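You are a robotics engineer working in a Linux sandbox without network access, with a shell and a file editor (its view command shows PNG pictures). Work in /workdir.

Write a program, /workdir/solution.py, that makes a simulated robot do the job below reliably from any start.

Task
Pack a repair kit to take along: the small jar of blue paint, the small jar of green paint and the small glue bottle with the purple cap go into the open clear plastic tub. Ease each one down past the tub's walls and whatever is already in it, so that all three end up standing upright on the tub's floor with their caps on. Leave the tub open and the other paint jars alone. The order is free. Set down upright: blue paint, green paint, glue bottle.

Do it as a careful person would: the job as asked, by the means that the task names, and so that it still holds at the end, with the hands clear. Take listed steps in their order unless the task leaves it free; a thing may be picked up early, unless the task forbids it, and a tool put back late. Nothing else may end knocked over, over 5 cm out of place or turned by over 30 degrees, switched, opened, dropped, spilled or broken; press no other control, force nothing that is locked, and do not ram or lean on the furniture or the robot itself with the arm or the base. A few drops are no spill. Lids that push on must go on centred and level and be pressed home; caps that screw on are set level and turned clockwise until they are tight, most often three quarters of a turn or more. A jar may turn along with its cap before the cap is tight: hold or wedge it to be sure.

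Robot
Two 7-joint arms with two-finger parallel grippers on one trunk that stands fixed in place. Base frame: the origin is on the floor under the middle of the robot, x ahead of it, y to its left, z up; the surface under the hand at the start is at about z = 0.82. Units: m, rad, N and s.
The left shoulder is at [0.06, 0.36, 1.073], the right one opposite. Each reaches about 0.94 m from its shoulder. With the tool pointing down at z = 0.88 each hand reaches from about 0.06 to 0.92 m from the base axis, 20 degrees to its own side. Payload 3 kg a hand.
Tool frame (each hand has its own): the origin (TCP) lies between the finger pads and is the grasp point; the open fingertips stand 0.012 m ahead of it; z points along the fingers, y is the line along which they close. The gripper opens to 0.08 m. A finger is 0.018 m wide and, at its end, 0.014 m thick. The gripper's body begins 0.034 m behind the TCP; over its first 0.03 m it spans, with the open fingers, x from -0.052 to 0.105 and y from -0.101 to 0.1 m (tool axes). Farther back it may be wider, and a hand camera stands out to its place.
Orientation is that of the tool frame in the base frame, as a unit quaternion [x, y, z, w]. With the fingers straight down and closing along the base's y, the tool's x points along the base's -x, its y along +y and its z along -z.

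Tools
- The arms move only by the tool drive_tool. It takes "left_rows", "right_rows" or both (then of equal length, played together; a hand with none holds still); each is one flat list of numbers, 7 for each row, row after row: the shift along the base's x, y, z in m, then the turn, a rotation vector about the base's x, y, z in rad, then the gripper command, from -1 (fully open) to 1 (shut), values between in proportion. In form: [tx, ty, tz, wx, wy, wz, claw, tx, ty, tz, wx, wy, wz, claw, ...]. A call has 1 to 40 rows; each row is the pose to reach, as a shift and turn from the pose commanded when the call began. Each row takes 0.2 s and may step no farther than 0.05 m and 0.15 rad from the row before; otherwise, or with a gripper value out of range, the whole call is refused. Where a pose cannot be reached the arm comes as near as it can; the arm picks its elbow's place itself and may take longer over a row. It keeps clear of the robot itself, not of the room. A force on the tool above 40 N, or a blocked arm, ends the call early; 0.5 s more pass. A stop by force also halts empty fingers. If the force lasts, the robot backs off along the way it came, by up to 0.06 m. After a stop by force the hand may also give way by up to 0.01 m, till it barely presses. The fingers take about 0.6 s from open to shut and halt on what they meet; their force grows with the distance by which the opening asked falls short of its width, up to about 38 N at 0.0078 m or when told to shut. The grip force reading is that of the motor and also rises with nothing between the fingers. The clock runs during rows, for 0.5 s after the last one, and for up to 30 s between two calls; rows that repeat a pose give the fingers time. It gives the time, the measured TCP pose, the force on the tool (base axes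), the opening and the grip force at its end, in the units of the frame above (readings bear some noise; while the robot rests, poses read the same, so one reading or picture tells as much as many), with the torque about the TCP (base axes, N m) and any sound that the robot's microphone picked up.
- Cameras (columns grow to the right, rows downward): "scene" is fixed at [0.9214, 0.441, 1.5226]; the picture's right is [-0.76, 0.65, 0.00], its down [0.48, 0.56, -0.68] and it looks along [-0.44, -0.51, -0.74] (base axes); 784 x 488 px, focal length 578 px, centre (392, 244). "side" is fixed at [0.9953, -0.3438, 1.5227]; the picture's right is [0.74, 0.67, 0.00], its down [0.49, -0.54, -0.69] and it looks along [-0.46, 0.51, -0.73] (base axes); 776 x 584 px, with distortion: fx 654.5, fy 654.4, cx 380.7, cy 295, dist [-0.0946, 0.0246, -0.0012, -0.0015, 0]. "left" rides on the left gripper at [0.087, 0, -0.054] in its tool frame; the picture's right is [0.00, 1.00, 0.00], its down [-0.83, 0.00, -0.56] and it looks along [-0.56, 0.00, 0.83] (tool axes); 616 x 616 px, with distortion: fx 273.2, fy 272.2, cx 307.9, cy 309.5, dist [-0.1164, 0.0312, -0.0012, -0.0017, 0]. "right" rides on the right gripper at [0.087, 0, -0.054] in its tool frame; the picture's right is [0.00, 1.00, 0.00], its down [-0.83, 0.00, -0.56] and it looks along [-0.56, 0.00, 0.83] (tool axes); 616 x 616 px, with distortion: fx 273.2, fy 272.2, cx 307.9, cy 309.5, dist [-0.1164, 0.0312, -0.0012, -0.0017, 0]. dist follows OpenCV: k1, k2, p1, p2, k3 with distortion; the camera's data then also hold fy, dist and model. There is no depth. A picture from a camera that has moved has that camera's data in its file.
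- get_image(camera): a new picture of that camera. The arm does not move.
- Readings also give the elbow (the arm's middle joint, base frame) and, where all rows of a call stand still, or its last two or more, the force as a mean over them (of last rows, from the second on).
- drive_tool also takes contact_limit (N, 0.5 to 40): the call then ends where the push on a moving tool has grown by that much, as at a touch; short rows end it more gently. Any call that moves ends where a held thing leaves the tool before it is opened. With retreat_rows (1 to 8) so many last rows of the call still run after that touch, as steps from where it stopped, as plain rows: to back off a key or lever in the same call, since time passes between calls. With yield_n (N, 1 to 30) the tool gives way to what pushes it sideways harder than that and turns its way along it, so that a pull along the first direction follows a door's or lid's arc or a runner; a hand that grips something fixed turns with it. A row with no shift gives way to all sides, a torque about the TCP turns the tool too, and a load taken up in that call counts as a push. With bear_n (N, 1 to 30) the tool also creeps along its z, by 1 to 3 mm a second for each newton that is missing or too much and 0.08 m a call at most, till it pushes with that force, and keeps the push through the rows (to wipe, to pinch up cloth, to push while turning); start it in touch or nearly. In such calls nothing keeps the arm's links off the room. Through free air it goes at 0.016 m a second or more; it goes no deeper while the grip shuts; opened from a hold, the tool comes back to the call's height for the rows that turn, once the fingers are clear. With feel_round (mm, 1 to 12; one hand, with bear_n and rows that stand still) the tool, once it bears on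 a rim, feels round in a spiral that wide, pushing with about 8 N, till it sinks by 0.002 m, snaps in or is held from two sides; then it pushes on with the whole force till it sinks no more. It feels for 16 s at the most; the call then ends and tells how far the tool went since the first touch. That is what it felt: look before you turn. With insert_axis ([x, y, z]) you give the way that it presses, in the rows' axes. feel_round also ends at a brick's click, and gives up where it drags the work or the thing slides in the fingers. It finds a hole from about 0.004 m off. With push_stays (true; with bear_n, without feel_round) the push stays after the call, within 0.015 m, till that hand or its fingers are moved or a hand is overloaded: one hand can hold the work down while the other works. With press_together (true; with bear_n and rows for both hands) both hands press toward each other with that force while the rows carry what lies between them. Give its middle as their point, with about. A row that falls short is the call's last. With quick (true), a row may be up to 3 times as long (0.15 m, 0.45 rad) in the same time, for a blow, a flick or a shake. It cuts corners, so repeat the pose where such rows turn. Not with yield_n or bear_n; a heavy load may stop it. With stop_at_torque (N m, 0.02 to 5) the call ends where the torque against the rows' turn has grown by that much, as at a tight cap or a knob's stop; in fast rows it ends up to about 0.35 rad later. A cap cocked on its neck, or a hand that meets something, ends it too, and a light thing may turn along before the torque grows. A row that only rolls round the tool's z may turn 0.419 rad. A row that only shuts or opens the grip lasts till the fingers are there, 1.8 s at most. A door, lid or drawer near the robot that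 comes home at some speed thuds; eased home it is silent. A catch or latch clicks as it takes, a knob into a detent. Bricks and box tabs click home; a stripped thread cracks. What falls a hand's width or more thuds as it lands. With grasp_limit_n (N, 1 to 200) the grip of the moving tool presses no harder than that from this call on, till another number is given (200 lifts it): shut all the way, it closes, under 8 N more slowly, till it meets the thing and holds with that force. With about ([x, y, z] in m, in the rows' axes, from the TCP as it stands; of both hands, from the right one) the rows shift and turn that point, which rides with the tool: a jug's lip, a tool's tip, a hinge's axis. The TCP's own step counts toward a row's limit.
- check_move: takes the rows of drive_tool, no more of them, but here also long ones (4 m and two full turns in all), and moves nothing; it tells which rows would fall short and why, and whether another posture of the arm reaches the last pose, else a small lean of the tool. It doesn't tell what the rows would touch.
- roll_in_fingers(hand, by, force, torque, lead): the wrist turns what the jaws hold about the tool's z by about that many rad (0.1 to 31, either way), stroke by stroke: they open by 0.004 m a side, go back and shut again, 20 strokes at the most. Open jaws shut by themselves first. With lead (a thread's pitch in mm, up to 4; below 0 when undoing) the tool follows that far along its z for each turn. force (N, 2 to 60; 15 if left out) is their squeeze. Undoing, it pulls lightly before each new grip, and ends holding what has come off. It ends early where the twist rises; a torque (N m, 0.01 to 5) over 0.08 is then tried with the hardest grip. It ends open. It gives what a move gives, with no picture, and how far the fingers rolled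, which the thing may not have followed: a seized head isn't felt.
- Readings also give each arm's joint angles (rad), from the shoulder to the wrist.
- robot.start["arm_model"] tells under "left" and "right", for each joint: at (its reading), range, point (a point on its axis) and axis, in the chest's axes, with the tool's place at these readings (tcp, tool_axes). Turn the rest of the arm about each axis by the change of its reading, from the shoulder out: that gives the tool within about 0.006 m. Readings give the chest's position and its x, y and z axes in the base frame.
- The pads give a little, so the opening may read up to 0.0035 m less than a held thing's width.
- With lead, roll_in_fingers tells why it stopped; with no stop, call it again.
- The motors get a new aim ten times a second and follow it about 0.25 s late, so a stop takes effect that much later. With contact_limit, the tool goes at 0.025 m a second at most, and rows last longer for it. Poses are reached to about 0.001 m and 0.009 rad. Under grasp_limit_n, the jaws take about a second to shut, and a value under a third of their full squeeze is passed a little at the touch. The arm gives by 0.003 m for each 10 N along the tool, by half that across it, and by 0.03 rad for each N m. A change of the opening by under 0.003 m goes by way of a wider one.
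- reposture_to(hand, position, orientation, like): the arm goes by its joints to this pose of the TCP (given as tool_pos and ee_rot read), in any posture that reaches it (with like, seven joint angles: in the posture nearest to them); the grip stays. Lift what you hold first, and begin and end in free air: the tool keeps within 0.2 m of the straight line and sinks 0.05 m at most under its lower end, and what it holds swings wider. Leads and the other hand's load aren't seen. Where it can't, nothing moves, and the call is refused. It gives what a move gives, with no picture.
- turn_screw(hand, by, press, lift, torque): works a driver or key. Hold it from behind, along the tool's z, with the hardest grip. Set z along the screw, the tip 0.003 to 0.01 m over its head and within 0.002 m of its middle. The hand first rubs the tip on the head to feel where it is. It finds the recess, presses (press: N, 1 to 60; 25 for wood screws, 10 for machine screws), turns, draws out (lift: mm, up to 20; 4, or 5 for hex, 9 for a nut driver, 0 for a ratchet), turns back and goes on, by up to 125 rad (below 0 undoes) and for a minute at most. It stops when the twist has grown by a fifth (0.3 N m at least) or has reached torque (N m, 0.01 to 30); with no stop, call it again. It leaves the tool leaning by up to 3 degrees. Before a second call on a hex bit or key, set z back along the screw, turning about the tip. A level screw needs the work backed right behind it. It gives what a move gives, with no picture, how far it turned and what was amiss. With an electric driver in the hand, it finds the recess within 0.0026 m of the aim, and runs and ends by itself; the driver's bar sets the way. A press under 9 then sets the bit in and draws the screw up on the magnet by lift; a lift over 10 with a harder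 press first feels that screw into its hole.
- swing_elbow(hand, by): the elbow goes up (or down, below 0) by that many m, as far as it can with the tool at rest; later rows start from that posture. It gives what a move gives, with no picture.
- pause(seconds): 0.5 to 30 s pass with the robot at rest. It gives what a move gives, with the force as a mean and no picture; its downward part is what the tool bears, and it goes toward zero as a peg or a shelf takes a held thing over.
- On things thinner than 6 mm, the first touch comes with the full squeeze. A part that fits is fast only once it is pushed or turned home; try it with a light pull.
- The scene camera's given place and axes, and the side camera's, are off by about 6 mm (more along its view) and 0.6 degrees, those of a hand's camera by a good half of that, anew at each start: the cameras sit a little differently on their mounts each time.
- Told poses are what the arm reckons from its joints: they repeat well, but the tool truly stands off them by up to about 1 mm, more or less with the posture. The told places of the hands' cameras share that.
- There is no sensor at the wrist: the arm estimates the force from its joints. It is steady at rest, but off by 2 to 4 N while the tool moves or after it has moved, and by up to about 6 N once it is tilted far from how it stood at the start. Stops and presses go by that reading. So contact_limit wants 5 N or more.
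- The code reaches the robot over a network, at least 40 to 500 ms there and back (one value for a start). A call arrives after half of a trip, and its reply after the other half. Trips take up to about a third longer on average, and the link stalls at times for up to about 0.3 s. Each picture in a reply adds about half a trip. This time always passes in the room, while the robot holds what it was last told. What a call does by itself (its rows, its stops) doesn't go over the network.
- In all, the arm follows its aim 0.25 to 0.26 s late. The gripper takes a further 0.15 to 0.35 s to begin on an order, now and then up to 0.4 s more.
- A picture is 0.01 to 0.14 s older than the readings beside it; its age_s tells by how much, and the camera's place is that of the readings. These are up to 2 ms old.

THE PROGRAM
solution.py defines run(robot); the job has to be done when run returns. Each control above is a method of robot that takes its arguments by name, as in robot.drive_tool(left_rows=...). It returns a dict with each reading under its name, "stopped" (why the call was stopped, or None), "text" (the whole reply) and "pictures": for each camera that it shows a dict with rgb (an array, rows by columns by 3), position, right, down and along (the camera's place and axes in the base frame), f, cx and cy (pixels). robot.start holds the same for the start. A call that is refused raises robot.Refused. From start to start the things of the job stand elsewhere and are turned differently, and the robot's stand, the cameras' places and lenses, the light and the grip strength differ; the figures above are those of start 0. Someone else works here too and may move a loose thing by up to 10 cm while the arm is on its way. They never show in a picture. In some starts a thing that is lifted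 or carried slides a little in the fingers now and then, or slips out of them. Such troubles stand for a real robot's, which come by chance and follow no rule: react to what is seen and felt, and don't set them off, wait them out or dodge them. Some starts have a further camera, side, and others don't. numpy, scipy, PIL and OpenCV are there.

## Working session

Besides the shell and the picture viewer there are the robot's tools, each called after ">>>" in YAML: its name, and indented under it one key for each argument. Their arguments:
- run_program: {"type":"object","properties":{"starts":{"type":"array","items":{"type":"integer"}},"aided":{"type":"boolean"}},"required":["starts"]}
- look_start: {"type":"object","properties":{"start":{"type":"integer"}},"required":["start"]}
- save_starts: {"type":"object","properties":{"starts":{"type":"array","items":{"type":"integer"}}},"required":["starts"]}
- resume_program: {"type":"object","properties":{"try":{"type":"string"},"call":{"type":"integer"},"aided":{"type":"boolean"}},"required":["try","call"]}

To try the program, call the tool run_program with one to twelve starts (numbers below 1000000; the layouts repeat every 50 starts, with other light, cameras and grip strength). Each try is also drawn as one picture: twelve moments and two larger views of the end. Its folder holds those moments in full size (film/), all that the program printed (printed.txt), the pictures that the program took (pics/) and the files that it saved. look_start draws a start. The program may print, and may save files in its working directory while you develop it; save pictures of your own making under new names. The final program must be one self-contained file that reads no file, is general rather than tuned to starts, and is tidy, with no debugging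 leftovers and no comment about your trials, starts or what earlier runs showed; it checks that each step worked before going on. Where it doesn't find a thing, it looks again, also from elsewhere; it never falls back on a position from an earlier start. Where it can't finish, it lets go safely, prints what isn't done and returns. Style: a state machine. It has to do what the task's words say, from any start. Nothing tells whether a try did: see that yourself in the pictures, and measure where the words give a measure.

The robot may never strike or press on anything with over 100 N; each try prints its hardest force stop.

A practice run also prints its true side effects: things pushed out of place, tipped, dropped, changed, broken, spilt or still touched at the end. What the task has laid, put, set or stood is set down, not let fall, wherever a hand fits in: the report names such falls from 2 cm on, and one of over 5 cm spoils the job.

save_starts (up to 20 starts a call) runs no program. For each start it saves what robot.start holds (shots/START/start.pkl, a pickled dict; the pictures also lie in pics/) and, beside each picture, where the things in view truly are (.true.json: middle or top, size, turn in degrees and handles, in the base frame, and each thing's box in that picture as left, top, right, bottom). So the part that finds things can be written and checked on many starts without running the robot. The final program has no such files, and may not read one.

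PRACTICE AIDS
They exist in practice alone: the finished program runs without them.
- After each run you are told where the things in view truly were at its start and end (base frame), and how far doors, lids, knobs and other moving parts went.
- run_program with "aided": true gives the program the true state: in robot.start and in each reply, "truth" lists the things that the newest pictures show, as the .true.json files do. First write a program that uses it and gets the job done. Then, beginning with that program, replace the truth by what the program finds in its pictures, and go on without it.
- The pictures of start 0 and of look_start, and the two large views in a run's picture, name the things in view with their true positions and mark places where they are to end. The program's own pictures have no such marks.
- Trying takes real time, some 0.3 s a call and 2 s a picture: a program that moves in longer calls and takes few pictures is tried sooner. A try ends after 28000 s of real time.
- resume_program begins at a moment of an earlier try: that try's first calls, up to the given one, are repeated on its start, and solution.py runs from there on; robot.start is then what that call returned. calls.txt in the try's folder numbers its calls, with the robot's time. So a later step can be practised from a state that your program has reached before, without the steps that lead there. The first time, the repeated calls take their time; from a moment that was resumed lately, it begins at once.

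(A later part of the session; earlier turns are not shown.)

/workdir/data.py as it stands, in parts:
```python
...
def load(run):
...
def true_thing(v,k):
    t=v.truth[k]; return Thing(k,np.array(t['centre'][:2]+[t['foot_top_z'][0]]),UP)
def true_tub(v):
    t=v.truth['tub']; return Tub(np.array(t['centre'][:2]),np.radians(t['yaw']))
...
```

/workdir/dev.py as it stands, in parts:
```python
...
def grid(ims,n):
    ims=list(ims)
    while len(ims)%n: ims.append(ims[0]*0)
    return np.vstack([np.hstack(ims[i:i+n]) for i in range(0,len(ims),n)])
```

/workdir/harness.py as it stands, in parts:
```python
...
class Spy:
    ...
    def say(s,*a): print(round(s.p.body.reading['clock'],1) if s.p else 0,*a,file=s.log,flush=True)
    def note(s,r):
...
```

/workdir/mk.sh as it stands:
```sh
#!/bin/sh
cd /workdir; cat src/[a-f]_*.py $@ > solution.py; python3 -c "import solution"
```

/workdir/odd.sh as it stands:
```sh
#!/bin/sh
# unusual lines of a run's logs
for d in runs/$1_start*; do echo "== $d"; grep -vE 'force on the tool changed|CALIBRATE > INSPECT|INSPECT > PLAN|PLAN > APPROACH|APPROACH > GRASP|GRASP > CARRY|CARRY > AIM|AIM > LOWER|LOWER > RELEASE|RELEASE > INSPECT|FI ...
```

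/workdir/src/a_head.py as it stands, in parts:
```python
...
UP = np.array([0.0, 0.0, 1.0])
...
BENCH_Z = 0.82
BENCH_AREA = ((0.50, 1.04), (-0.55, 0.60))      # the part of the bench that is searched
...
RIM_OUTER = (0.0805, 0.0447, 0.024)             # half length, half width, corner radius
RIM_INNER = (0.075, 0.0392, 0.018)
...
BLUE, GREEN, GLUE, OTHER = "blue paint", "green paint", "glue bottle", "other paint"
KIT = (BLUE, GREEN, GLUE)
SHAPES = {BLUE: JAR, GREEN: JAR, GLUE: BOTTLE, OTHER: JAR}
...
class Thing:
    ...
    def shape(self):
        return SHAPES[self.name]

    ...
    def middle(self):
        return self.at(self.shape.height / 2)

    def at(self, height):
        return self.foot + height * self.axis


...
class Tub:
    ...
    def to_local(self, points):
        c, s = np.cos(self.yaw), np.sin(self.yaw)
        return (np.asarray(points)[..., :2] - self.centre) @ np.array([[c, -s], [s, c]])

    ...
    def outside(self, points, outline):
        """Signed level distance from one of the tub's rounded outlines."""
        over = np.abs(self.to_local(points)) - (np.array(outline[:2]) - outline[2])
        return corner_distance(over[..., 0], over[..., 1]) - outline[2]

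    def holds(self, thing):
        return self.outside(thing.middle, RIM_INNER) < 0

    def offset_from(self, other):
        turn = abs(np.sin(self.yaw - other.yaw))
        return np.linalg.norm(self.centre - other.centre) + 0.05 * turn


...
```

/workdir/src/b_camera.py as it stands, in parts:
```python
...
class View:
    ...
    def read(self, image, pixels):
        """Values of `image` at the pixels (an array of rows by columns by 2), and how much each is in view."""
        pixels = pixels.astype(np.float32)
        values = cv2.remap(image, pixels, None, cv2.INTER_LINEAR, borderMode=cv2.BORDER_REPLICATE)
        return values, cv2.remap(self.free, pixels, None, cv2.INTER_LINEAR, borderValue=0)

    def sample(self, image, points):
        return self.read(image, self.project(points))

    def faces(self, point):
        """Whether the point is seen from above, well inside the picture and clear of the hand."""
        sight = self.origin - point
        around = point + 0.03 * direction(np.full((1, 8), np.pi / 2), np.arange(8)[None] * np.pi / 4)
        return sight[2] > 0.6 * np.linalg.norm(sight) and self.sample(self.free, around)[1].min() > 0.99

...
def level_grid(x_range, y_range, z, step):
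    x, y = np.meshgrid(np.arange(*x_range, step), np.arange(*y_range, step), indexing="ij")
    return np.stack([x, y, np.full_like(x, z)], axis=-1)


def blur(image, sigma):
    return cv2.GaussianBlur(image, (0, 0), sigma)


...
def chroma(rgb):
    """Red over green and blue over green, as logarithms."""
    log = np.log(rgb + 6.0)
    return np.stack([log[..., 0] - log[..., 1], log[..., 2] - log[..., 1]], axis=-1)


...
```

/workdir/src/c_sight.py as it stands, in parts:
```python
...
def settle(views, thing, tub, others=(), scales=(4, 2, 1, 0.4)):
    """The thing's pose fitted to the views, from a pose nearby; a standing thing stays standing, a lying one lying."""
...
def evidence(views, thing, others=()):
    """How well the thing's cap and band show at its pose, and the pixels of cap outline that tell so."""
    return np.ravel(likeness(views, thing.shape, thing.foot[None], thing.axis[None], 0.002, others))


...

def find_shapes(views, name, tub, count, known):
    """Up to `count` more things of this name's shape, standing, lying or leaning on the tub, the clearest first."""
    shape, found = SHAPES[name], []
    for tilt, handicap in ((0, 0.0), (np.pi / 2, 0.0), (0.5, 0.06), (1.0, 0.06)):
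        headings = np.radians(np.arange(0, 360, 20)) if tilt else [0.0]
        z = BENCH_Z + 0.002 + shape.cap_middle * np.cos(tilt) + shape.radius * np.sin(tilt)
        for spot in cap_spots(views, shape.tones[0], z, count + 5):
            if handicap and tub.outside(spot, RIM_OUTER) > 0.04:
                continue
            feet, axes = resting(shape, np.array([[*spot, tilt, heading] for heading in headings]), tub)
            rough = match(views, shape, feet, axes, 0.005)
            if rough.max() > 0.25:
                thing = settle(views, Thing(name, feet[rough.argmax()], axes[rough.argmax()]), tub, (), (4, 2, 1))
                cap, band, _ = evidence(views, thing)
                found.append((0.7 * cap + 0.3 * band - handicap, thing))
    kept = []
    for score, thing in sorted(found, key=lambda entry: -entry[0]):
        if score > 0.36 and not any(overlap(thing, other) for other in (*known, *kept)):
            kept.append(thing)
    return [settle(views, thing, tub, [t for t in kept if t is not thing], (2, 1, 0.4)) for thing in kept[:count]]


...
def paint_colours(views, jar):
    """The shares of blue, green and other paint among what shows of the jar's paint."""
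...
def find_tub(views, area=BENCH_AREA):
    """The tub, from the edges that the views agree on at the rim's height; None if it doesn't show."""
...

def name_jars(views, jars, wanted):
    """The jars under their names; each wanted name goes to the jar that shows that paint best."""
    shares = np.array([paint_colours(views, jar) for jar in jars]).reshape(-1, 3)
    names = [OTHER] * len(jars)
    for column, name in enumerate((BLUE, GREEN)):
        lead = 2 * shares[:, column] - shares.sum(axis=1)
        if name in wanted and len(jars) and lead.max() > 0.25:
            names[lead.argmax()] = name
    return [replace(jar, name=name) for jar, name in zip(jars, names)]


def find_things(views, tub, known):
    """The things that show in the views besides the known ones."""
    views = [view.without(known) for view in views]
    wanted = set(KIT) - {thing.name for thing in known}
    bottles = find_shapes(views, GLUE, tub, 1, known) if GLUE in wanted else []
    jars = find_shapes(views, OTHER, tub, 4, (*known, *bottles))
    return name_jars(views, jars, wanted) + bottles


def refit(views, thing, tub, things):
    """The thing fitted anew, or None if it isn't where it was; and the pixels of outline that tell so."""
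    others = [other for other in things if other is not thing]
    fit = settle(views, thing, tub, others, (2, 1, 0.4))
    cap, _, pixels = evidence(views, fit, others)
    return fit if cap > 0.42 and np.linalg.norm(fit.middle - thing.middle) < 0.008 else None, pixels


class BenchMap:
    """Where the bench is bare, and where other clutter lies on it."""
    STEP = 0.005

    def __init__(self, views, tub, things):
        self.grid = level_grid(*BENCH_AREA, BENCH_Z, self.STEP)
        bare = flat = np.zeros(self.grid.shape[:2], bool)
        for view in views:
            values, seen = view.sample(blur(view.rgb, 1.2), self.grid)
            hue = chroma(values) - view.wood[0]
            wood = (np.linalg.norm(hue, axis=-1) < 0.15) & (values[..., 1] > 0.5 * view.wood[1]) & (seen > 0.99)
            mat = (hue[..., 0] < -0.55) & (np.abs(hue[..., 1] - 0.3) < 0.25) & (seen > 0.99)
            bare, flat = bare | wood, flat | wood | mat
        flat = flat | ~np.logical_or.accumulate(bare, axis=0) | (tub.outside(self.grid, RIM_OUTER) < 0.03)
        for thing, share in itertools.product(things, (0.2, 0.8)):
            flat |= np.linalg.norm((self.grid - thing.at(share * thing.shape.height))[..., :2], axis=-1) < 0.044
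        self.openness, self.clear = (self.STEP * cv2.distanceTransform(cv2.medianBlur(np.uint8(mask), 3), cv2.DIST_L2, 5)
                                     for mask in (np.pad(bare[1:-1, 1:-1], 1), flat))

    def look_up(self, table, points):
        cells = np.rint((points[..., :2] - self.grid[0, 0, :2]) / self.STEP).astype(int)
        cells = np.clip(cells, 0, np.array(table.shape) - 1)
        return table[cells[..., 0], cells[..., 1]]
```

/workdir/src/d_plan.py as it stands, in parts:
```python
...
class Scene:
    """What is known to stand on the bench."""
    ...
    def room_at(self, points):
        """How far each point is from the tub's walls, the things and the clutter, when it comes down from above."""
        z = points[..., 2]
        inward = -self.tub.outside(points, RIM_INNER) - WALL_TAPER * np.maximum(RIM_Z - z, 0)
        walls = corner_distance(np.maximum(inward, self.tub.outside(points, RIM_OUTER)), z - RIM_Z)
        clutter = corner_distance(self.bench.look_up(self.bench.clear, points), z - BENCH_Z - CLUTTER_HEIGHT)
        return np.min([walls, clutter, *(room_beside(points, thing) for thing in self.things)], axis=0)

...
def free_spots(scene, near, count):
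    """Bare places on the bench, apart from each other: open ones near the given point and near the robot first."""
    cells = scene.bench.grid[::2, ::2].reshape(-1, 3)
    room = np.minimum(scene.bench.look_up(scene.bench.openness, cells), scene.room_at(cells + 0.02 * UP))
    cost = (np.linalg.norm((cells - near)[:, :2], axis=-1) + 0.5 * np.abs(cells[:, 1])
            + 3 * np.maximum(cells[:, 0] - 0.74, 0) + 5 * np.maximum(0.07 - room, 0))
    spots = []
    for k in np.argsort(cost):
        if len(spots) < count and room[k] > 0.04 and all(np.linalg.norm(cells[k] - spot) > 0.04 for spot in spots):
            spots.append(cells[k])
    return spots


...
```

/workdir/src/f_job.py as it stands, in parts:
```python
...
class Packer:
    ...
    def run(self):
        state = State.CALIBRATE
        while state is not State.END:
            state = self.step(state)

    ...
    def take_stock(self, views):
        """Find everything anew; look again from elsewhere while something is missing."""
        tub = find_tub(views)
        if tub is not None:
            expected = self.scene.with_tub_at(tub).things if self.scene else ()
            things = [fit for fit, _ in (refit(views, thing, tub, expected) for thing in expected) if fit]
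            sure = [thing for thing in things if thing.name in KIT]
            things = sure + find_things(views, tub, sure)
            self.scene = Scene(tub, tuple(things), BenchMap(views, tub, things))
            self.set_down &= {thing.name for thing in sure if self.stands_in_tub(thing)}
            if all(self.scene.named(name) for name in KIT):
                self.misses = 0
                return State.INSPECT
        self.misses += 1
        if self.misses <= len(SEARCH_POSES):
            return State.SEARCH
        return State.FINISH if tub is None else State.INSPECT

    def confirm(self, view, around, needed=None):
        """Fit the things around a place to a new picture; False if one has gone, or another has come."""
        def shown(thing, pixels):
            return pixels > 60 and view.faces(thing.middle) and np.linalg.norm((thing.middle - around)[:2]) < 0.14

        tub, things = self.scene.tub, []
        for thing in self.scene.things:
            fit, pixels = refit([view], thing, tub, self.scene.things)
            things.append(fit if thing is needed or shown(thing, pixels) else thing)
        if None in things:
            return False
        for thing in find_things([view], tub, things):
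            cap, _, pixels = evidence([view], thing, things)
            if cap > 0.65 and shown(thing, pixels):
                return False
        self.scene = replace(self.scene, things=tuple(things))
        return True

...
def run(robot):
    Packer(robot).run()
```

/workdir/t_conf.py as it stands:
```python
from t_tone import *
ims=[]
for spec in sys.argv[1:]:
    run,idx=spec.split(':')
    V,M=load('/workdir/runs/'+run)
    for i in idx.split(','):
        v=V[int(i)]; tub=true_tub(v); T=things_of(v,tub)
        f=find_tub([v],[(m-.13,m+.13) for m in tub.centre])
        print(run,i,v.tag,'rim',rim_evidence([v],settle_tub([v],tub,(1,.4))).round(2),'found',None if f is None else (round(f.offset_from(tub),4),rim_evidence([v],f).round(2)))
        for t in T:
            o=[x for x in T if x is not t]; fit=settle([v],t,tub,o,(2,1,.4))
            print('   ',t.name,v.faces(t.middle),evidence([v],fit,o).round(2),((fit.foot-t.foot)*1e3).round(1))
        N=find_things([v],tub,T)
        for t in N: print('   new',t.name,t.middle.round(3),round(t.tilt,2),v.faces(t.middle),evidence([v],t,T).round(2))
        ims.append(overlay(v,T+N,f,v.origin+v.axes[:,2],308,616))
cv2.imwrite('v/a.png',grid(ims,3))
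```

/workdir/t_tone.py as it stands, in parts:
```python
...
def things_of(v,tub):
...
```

View /workdir/v/a.png

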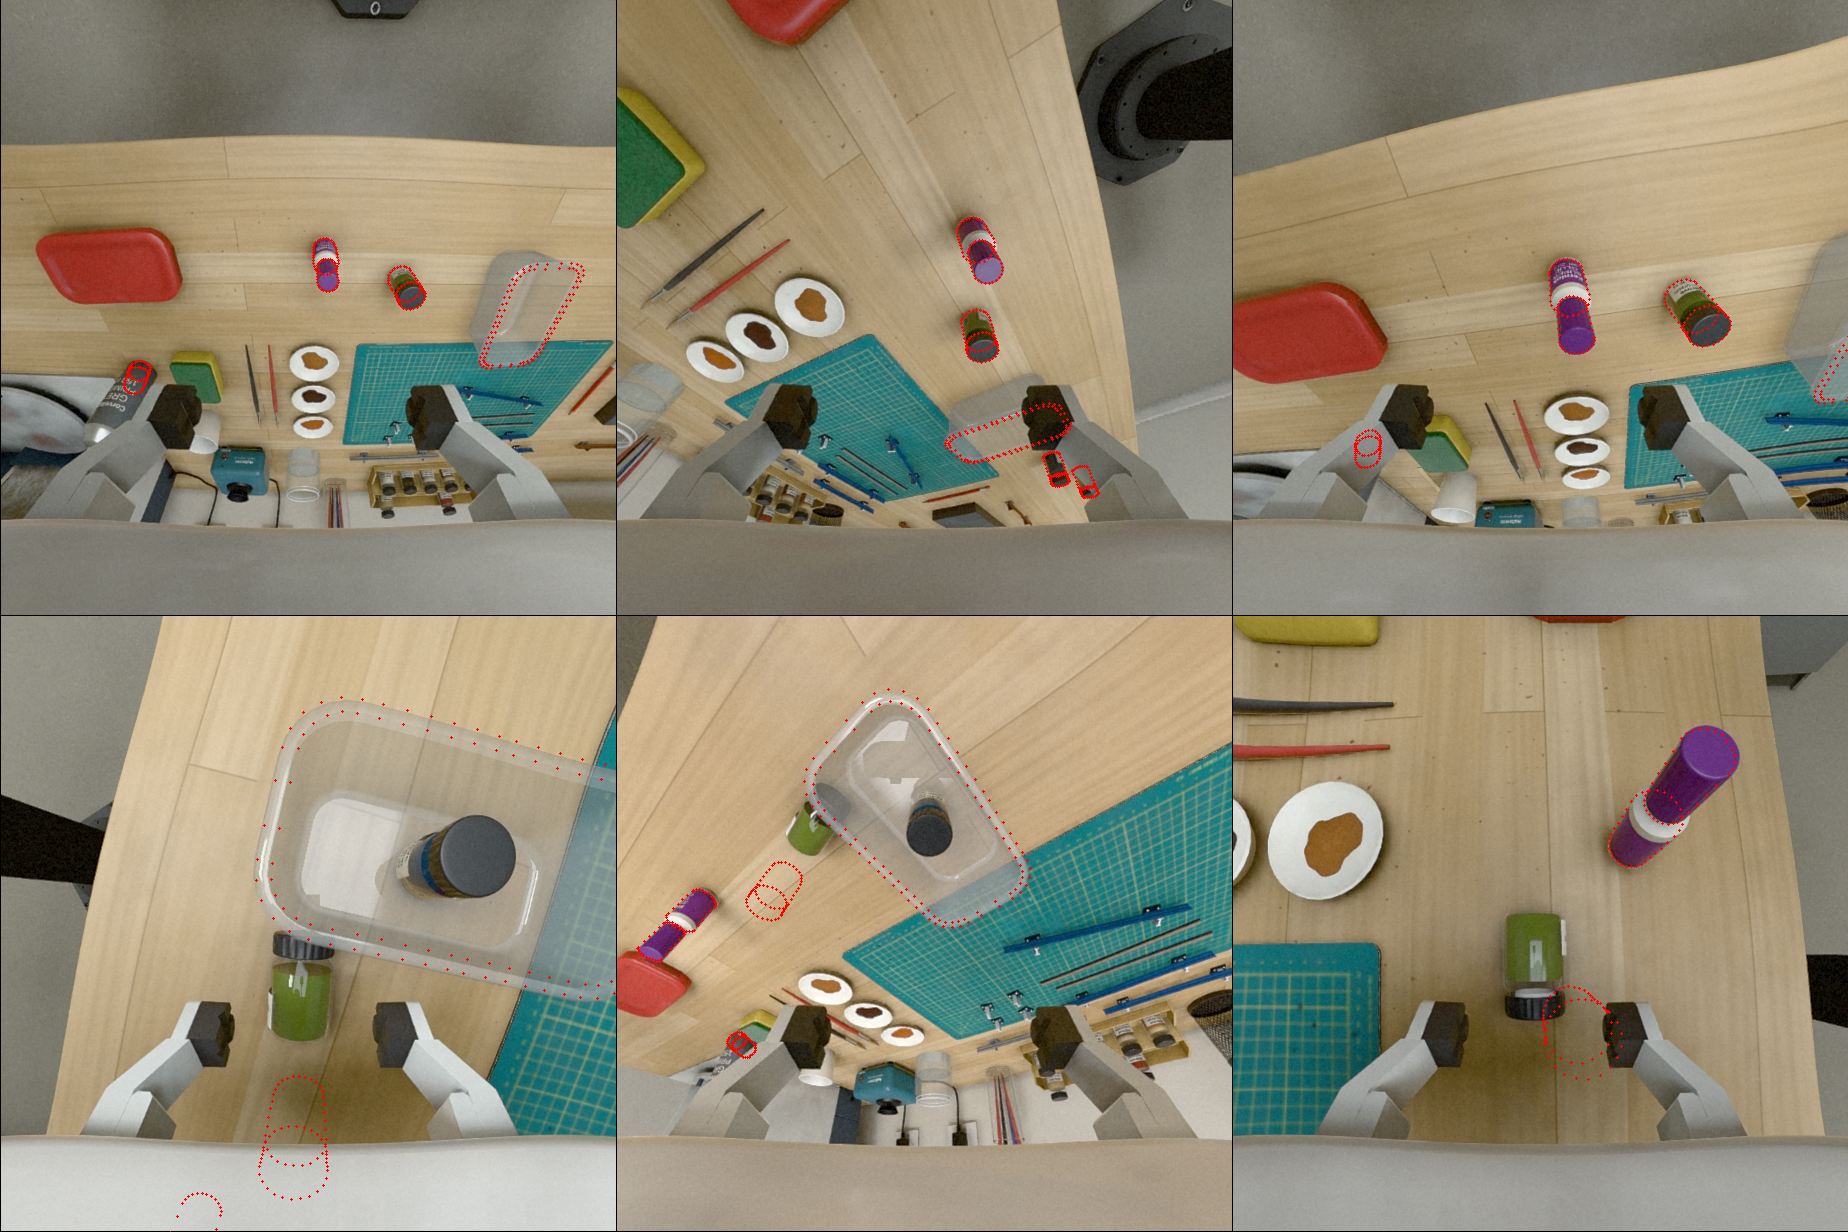

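```bash
cd /workdir
cat > t_cand.py <<'E'
from t_tone import *
def groups(V):
    g=[]
    for n,v in enumerate(V+[None]):
        if v is not None and v.tag in('SEARCH','CALIBRATE') and len(g)<(10 if v.tag=='CALIBRATE' else 6): g.append(v); continue
        if len(g)>=4: yield n,g
        g=[]
def work(run):
    V,M=load(run); R=[]
    for n,g in groups(V):
        tub=find_tub(g); tr=g[-1].truth
        known=[true_thing(g[-1],k) for k in KIT if not tr[k].get('tilt') and tub.outside(np.array(tr[k]['centre']),RIM_INNER)<0]
        for t in find_things(g,tub,known):
            ks=[k for k in SHAPES if SHAPES[k] is t.shape and np.linalg.norm(t.middle[:2]-tr[k]['centre'][:2])<.012]
            R.append(('true' if ks else 'false','up' if t.upright else 'ly',t.name[:3],ks[0][:3] if ks else '',run[-11:],n,t.middle[:2].round(2),evidence(g,t,known).round(2),sum(v.faces(t.middle) for v in g),paint_colours(g,t).round(2)))
    return R
if __name__=='__main__':
    with Pool(2) as p: R=sum(p.map(work,sorted(glob.glob('/workdir/runs/01[013]*'))),[])
    a=np.array([[*r[7],r[8]] for r in R if r[:2]==('true','up')]); print('true up',len(a),a.min(0),np.percentile(a,5,axis=0))
    for r in sorted(R,key=lambda r:r[:2]):
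        if r[:2]!=('true','up') or r[2]!=r[3]: print(*r)
E
time python3 t_cand.py; python3 t_conf.py 013_start16:25,30,39
```

```text
true up 198 [ 0.59 -0.01 85.22  1.  ] [  0.63     0.0385 112.9555   1.    ]
false ly oth  /010_start0 31 [0.93 0.41] [  0.41   0.28 152.07] 1 [0.69 0.   0.28]
false ly oth  /010_start0 52 [0.93 0.41] [ 0.46  0.34 97.95] 1 [0.53 0.   0.43]
false ly oth  /010_start0 71 [0.93 0.41] [  0.44   0.33 108.63] 1 [0.56 0.   0.4 ]
false ly oth  /010_start0 89 [1.  0.4] [ 0.44  0.18 92.91] 1 [0.6  0.   0.38]
false ly oth  /010_start0 96 [0.93 0.41] [ 0.45  0.34 99.78] 1 [0.55 0.   0.42]
false ly oth  010_start10 48 [ 0.56 -0.38] [ 0.52  0.03 72.41] 1 [0.84 0.   0.  ]
false ly oth  011_start12 10 [0.93 0.54] [ 0.51  0.37 56.88] 0 [0.64 0.   0.33]
false ly oth  /011_start6 10 [0.55 0.53] [ 0.59  0.07 78.47] 0 [0.89 0.   0.  ]
false ly oth  /011_start9 28 [0.63 0.59] [ 0.61  0.   64.9 ] 0 [0. 0. 0.]
false ly blu  013_start16 10 [ 0.88 -0.49] [  0.56   0.08 117.14] 0 [0.97 0.   0.  ]
false ly oth  013_start18 16 [0.64 0.59] [ 0.63  0.   70.03] 0 [0.17 0.   0.  ]
true ly gre gre 010_start10 19 [ 0.79 -0.07] [  0.6    0.39 164.61] 2 [0.   0.95 0.  ]
true ly gre gre 010_start10 28 [ 0.71 -0.09] [  0.73   0.42 198.57] 3 [0.   0.94 0.  ]
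true ly gre gre /010_start5 19 [ 0.73 -0.08] [  0.68   0.49 184.19] 3 [0.   0.97 0.  ]
true ly gre gre /010_start5 28 [ 0.66 -0.17] [  0.82   0.47 203.11] 2 [0.   0.98 0.  ]
true ly gre gre /010_start5 37 [ 0.74 -0.16] [  0.65   0.44 198.48] 2 [0.   0.97 0.  ]
true ly gre gre /010_start5 46 [ 0.66 -0.17] [  0.81   0.48 204.42] 2 [0.   0.98 0.  ]
true ly gre gre /010_start5 55 [ 0.74 -0.16] [  0.65   0.45 198.31] 2 [0.   0.97 0.  ]
true ly gre gre /010_start5 64 [ 0.66 -0.17] [  0.82   0.47 204.33] 2 [0.   0.98 0.  ]
true ly gre gre /010_start5 73 [ 0.74 -0.16] [  0.64   0.41 198.16] 2 [0.   0.97 0.  ]
true ly gre gre /011_start3 19 [ 0.78 -0.15] [  0.6    0.41 148.02] 2 [0.   0.96 0.  ]
true ly blu blu /011_start9 16 [0.88 0.2 ] [  0.77   0.23 112.74] 1 [0.89 0.03 0.  ]
true ly blu blu /011_start9 28 [0.78 0.23] [  0.63   0.45 155.83] 2 [0.92 0.   0.  ]
true ly gre gre 013_start16 24 [ 0.68 -0.  ] [  0.64   0.43 220.21] 4 [0.   0.98 0.  ]
true ly gre gre 013_start16 30 [ 0.68 -0.  ] [  0.64   0.45 214.93] 3 [0.   0.98 0.  ]
true ly gre gre 013_start16 35 [ 0.68 -0.  ] [  0.61   0.45 210.89] 2 [0.   0.98 0.  ]
true ly gre gre 013_start16 44 [ 0.72 -0.11] [  0.83   0.51 170.23] 3 [0.   0.98 0.  ]
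true ly blu blu 013_start18 16 [0.81 0.3 ] [  0.75   0.28 118.04] 2 [0.95 0.   0.  ]
true ly blu blu 013_start22 16 [0.64 0.12] [  0.75   0.27 215.88] 3 [0.98 0.   0.  ]
true up oth blu 013_start16 10 [0.7 0.3] [  0.93   0.04 315.  ] 4 [0.92 0.   0.  ]
013_start16 25 APPROACH rim [  1.07 904.67] found (np.float64(0.0014), array([  1.09, 904.41]))
    blue paint True [  0.87   0.08 174.4 ] [1.  1.4 0. ]
    green paint False [  0.61   0.66 162.82] [-1.1 -0.3  0. ]
    glue bottle False [0. 0. 0.] [0. 0. 0.]
    other paint False [0. 0. 0.] [0. 0. 0.]
   new other paint [0.547 0.033 0.846] 0.0 True [ 0.71 -0.08 96.37]
013_start16 30 INSPECT rim [  1.2  677.11] found (np.float64(0.0019), array([  1.2 , 677.67]))
    blue paint True [ 0.77 -0.18 86.06] [0.4 0.  0. ]
    green paint True [ 0.43  0.47 81.28] [3.2 1.7 0. ]
    glue bottle False [  0.78   0.33 105.51] [ 0.4 -2.4  0. ]
    other paint False [0. 0. 0.] [0. 0. 0.]
013_start16 39 APPROACH rim [0. 0.] found (np.float64(0.1651), array([  0.32, 434.44]))
    blue paint False [0. 0. 0.] [0. 0. 0.]
    green paint False [  0.57   0.7  161.2 ] [-1.5  1.6  0. ]
    glue bottle True [  0.89   0.4  207.99] [-2.6 -0.6  0. ]
    other paint False [0. 0. 0.] [0. 0. 0.]
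   new other paint [ 0.582 -0.094  0.846] 0.0 True [ 0.71 -0.01 80.71]
real	1m6.313s
user	2m0.326s
sys	0m4.058s
```

```bash
cd /workdir && cat > t_x.py <<'E'
from t_cand import *
ims=[]
for run in sorted(glob.glob('/workdir/runs/01[013]*')):
    V,M=load(run) if len(pickle.load(open(run+'/shots.pkl','rb')))>20 else ([],0)
    for n,g in groups(V):
        tub=find_tub(g); v=g[-1]; T=things_of(v,tub); o=[]
        for t in T:
            if tub.holds(t):
                oth=[x for x in T if x is not t]; f=settle(g,t,tub,oth,(2,1,.4)); o.append((round(evidence(g,f,oth)[0],2),int(evidence(g,f,oth)[2]),round(np.linalg.norm(f.foot-t.foot)*1e3)))
        if o: print(run[-11:],n,round(tub.offset_from(true_tub(v))*1e3,1),*[tuple(map(float,x)) for x in o])
for run in ('013_start16','013_start18','013_start24','011_start9','011_start12','011_start6'):
    V,M=load('/workdir/runs/'+run); g=V[:10]; L=[]
    for z in (0,.05):
        grid_=level_grid(*BENCH_AREA,BENCH_Z+z,.005); flat=np.zeros(grid_.shape[:2],bool)
        for view in g:
            values, seen = view.sample(blur(view.rgb, 1.2), grid_)
            hue = chroma(values) - view.wood[0]
            wood = (np.linalg.norm(hue, axis=-1) < 0.15) & (values[..., 1] > 0.5 * view.wood[1]) & (seen > 0.99)
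            mat = (hue[..., 0] < -0.55) & (np.abs(hue[..., 1] - 0.3) < 0.25) & (seen > 0.99)
            flat|=wood|mat
        L.append(flat)
    im=np.uint8(np.dstack([L[0]*200,L[1]*200,L[1]*200]))[::-1,::-1]
    ims.append(cv2.resize(im,None,fx=2.6,fy=2.6,interpolation=0))
cv2.imwrite('v/a.png',np.vstack([np.hstack(ims[:3]),np.hstack(ims[3:])]))
E
python3 t_x.py | awk 'NR%2==0' | head -30
```

```text
/010_start0 31 1.2 (0.77, 124.0, 1.0) (0.89, 271.0, 1.0)
/010_start0 45 2.1 (0.82, 150.0, 1.0) (0.89, 231.0, 1.0)
/010_start0 57 1.7 (0.8, 131.0, 1.0) (0.84, 167.0, 1.0)
/010_start0 71 2.0 (0.76, 85.0, 1.0) (0.9, 250.0, 1.0)
/010_start0 89 1.9 (0.8, 145.0, 1.0) (0.86, 155.0, 1.0) (0.76, 228.0, 2.0)
/010_start0 101 1.9 (0.79, 125.0, 1.0) (0.74, 73.0, 1.0) (0.66, 221.0, 2.0)
010_start10 19 3.5 (0.82, 117.0, 1.0)
010_start10 41 3.8 (0.82, 113.0, 1.0) (0.88, 180.0, 1.0)
010_start10 55 3.7 (0.84, 155.0, 1.0) (0.87, 205.0, 0.0)
010_start10 75 4.2 (0.84, 181.0, 1.0) (0.84, 198.0, 1.0) (0.87, 273.0, 0.0)
/010_start5 19 4.0 (0.88, 188.0, 1.0)
/010_start5 37 3.9 (0.88, 210.0, 2.0)
/010_start5 55 3.6 (0.89, 211.0, 2.0)
/010_start5 73 3.8 (0.89, 209.0, 2.0)
/011_start0 28 2.1 (0.8, 132.0, 2.0) (0.83, 166.0, 2.0)
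013_start16 24 3.4 (0.86, 158.0, 1.0)
013_start16 35 3.5 (0.87, 164.0, 1.0)
013_start16 56 2.9 (0.86, 159.0, 0.0)
```

View /workdir/v/a.png

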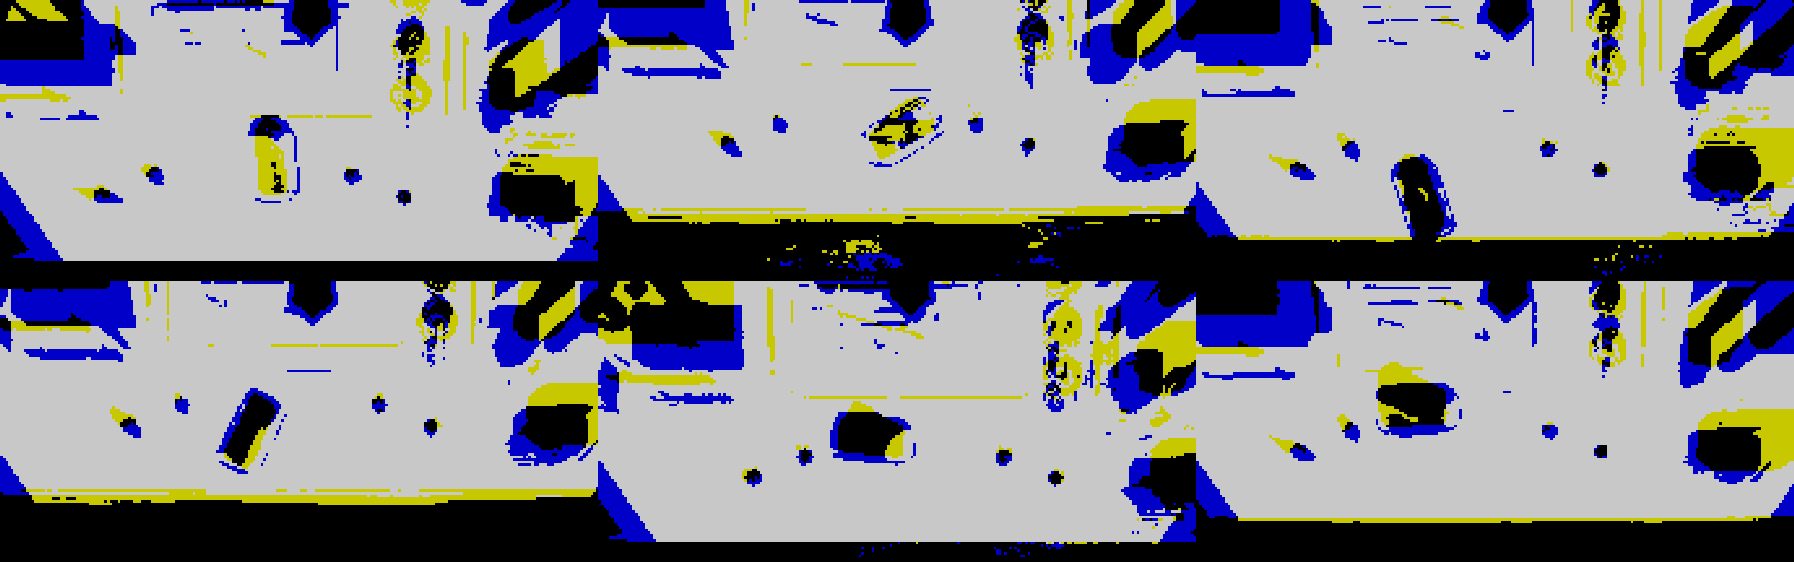

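```bash
cd /workdir && python3 - <<'E'
def sub(f,a,b,n=1):
    s=open(f).read(); assert s.count(a)>=1,(f,a); open(f,'w').write(s.replace(a,b) if n==0 else s.replace(a,b,n))
c='src/c_sight.py'
s=open(c).read()
i=s.index('class BenchMap')
s=s[:i]+'''def bench_shows(views, points):
    """Whether bare wood, and whether wood or the cutting mat, is seen through each point in one of the views."""
    bare = flat = np.zeros(points.shape[:2], bool)
    for view in views:
        values, seen = view.sample(blur(view.rgb, 1.2), points)
        hue = chroma(values) - view.wood[0]
        wood = (np.linalg.norm(hue, axis=-1) < 0.15) & (values[..., 1] > 0.5 * view.wood[1]) & (seen > 0.99)
        mat = (hue[..., 0] < -0.55) & (np.abs(hue[..., 1] - 0.3) < 0.25) & (seen > 0.99)
        bare, flat = bare | wood, flat | wood | mat
    return bare, flat


class BenchMap:
    """Where the bench begins, and how far each place is from anything but wood, from clutter and from bulky things."""
    STEP = 0.005

    def __init__(self, views, tub, earlier):
        self.grid = level_grid(*BENCH_AREA, BENCH_Z, self.STEP)
        bare, flat = bench_shows(views, self.grid)
        self.front = earlier.front if earlier else np.median(self.grid[self.broad(bare).argmax(axis=0), 0, 0])
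        self.flat = flat | (self.grid[..., 0] < self.front + 0.02) | (tub.outside(self.grid, RIM_OUTER) < 0.03)
        self.openness, self.clear = self.depth(np.pad(bare[1:-1, 1:-1], 1)), self.depth(self.flat)
        low = self.flat | bench_shows(views, self.grid + 0.05 * UP)[1]
        self.bulk = earlier.bulk if earlier else self.depth(~self.broad(~low))

    @staticmethod
    def broad(mask):
        return cv2.morphologyEx(np.uint8(mask), cv2.MORPH_OPEN, cv2.getStructuringElement(cv2.MORPH_ELLIPSE, (9, 9))) > 0

    def depth(self, mask):
        return self.STEP * cv2.distanceTransform(cv2.medianBlur(np.uint8(mask), 3), cv2.DIST_L2, 5)

    def account_for(self, things):
        """What these things cover is no clutter."""
        for thing, share in itertools.product(things, (0.2, 0.8)):
            self.flat |= np.linalg.norm((self.grid - thing.at(share * thing.shape.height))[..., :2], axis=-1) < 0.044
        self.clear = self.depth(self.flat)

    def look_up(self, table, points):
        cells = np.rint((points[..., :2] - self.grid[0, 0, :2]) / self.STEP).astype(int)
        cells = np.clip(cells, 0, np.array(table.shape) - 1)
        return table[cells[..., 0], cells[..., 1]]

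    def has_place_at(self, point):
        return point[0] > self.front - 0.015 and self.look_up(self.bulk, point) > 0.005
'''
open(c,'w').write(s)
sub(c,"def find_shapes(views, name, tub, count, known):","def find_shapes(views, name, tub, bench, count, known):")
sub(c,"            if handicap and tub.outside(spot, RIM_OUTER) > 0.04:","            if not bench.has_place_at(spot) or (handicap and tub.outside(spot, RIM_OUTER) > 0.04):")
sub(c,"if score > 0.36 and","if score > 0.44 and")
sub(c,"def find_things(views, tub, known):","def find_things(views, tub, bench, known):")
sub(c,"find_shapes(views, GLUE, tub, 1, known)","find_shapes(views, GLUE, tub, bench, 1, known)")
sub(c,"find_shapes(views, OTHER, tub, 4,","find_shapes(views, OTHER, tub, bench, 4,")
s=open(c).read()
i=s.index('def name_jars'); j=s.index('def find_things')
s=s[:i]+'''def name_jars(views, jars, wanted):
    """The jars under their names; each wanted name goes to the first jar that shows that paint."""
    named, wanted = [], set(wanted)
    for jar in jars:
        shares = paint_colours(views, jar)
        name = (BLUE, GREEN, OTHER)[shares.argmax()]
        named.append(replace(jar, name=name if name in wanted and 2 * shares.max() - shares.sum() > 0.25 else OTHER))
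        wanted.discard(named[-1].name)
    return named


'''+s[j:]
open(c,'w').write(s)
sub(c,"return fit if cap > 0.42 and","return fit if cap > 0.33 and")
d='src/d_plan.py'
sub(d,'''        return np.min([walls, clutter, *(''','''        bulk = self.bench.look_up(self.bench.bulk, points) - 0.01
        return np.min([walls, clutter, bulk, *(''')
sub(d,"+ 3 * np.maximum(cells[:, 0] - 0.74, 0) + 5 * np.maximum(0.07 - room, 0))","+ 3 * np.maximum(cells[:, 0] - 0.74, 0) + 5 * np.maximum(0.07 - room, 0))")
sub(d,"    room = np.minimum(scene.bench.look_up(scene.bench.openness, cells), scene.room_at(cells + 0.02 * UP))\n",
"    room = np.min([scene.bench.look_up(scene.bench.openness, cells), scene.room_at(cells + 0.02 * UP),\n                   cells[:, 0] - scene.bench.front - 0.03], axis=0)\n")
f='src/f_job.py'
sub(f,'''            things = [fit for fit, _ in (refit(views, thing, tub, expected) for thing in expected) if fit]
            sure = [thing for thing in things if thing.name in KIT]
            things = sure + find_things(views, tub, sure)
            self.scene = Scene(tub, tuple(things), BenchMap(views, tub, things))
''','''            fits = [refit(views, thing, tub, expected)[0] for thing in expected if thing.name in KIT]
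            sure = [fit for fit in fits if fit]
            bench = BenchMap(views, tub, self.scene and self.scene.bench)
            self.scene = Scene(tub, (*sure, *find_things(views, tub, bench, sure)), bench)
            bench.account_for(self.scene.things)
''')
sub(f,'''        def shown(thing, pixels):
            return pixels > 60 and view.faces(thing.middle) and np.linalg.norm((thing.middle - around)[:2]) < 0.14
''','''        def shown(thing, pixels, radius):
            return pixels > 60 and view.faces(thing.middle) and np.linalg.norm((thing.middle - around)[:2]) < radius
''')
sub(f,"or shown(thing, pixels) else thing)","or shown(thing, pixels, 0.14) else thing)")
sub(f,"for thing in find_things([view], tub, things):","for thing in find_things([view], tub, self.scene.bench, things):")
sub(f,"if cap > 0.65 and shown(thing, pixels):","if cap > 0.65 and shown(thing, pixels, 0.08):")
E
sed -i 's/for t in find_things(g,tub,known):/for t in find_things(g,tub,B,known):/; s/        tub=find_tub(g); tr=g\[-1\].truth/        tub=find_tub(g); tr=g[-1].truth; B=BenchMap(g,tub,B)/; s/V,M=load(run); R=\[\]/V,M=load(run); R=[]; B=None/' t_cand.py
cat >> t_cand.py <<'E'
    print('lying found',sum(r[:2]==('true','ly') for r in R))
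E
python3 t_cand.py | grep -v '^true ly'; cat > t_x.py <<'E'
from data import *
ims=[]
for run in sorted(glob.glob('/workdir/runs/01[13]*')):
    V,M=load(run); g=V[:10]; tub=find_tub(g); B=BenchMap(g,tub,None); T=[true_thing(g[-1],k) for k in SHAPES]; B.account_for(T)
    im=np.uint8(np.dstack([(B.bulk>0)*200,(B.clear>0)*200,(B.openness>0)*200]))
    im[int((B.front-.5)/.005)]=(0,0,255)
    for t in T: cv2.circle(im,(int((t.foot[1]+.55)/.005),int((t.foot[0]-.5)/.005)),2,(0,0,255),-1)
    ims.append(cv2.resize(im[::-1,::-1],None,fx=1.5,fy=1.5,interpolation=0))
cv2.imwrite('v/a.png',np.vstack([np.hstack(ims[k:k+4]) for k in range(0,24,4)]))
E
python3 t_x.py
```

```text
true up 198 [ 0.59 -0.01 85.22  1.  ] [  0.63     0.0385 112.9555   1.    ]
false ly oth  011_start12 10 [0.93 0.54] [ 0.51  0.37 56.88] 0 [0.64 0.   0.33]
lying found 18
```

View /workdir/v/a.png

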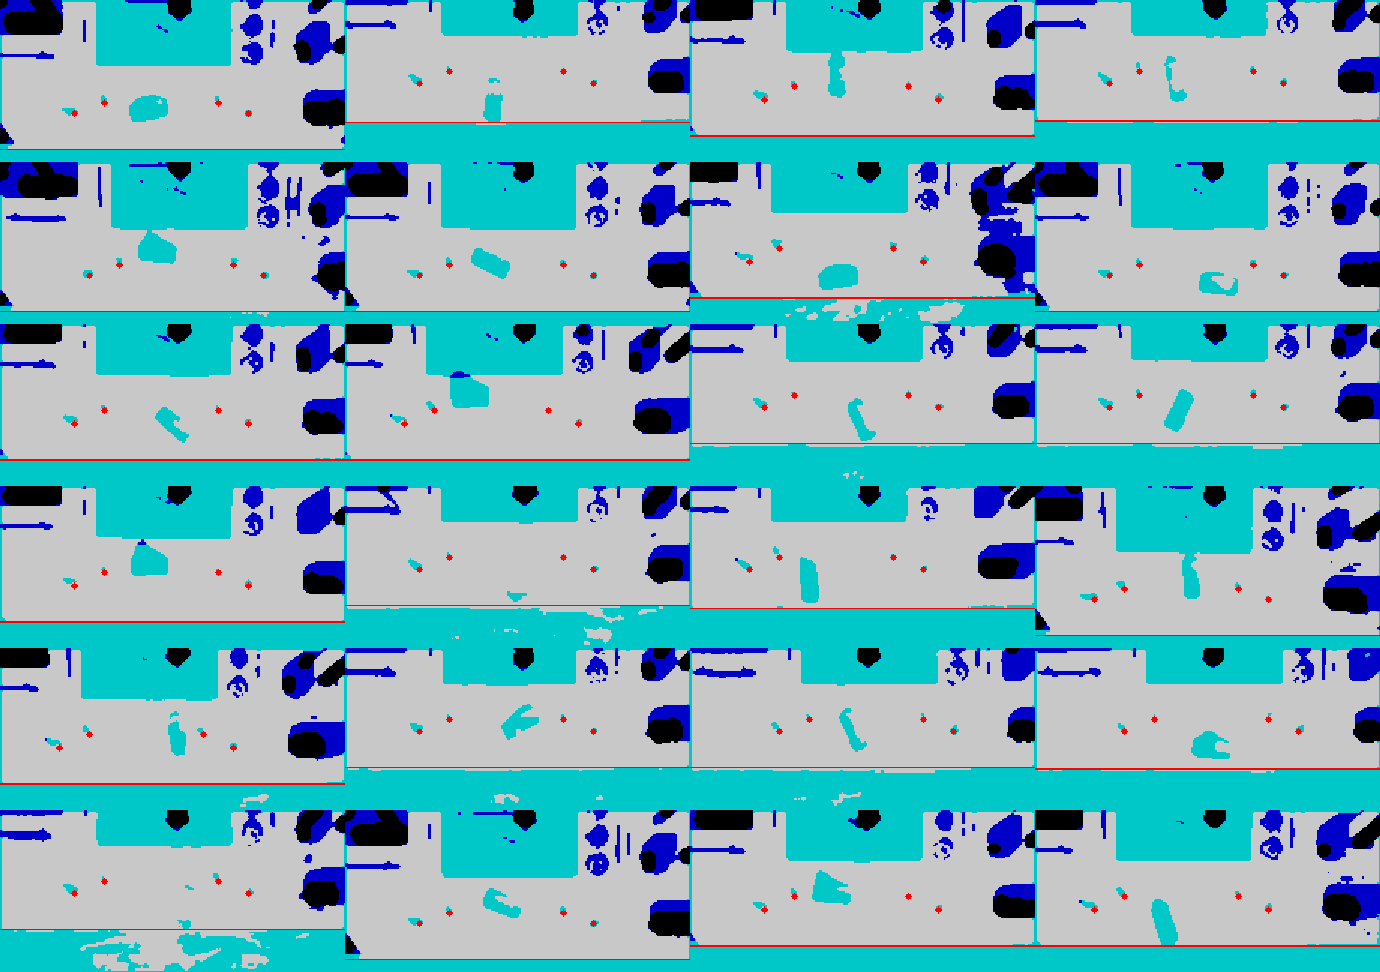

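```bash
cd /workdir
cat > drop.py <<'E'

# ======== practice-only: deliberate drops
DROPS=2;DROP_FROM=.45;DROP_P=.5
_ga=Spy.__getattr__
def _sab(s,n):
    f=_ga(s,n)
    if n!='drive_tool': return f
    def call(**k):
        if 'rng' not in s.__dict__: s.rng=np.random.default_rng(int(time.time()*1e3)%100000);s.nd=0
        p=s.p
        if s.state=='CARRY' and p.holding and s.nd<DROPS and p.scene.tub.holds(p.transfer.goal):
            key=p.hand+'_rows';R=np.reshape(k[key],(-1,7))
            if np.hypot(*R[-1,:2])>.03 and s.rng.random()<(1 if p.transfer.thing.name==GLUE and s.nd==0 else DROP_P):
                i=int(s.rng.uniform(DROP_FROM,1.)*len(R));R=np.r_[R,R[-1:].repeat(6,0)];R[i:i+2,6]=0.;s.nd+=1
                s.say('   !sabotage',p.transfer.thing.name,i,len(R)-6);k[key]=[float(x) for x in R.ravel()]
                f(**k);r=s.r.pause(seconds=2);s.note(r);t=s.W[p.transfer.thing.name];tub=Tub(np.array(s.W['tub']['centre'][:2]),np.radians(s.W['tub']['yaw']))
                s.say('   !landed',tub.to_local(np.array(t['centre'])).round(3),t['centre'][2],'tilt',t['tilt'],'yaw rel',t['yaw']-s.W['tub']['yaw'])
                return r
        return f(**k)
    return call
Spy.__getattr__=_sab
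E
./mk.sh harness.py drop.py
```

```text
(no output)
```

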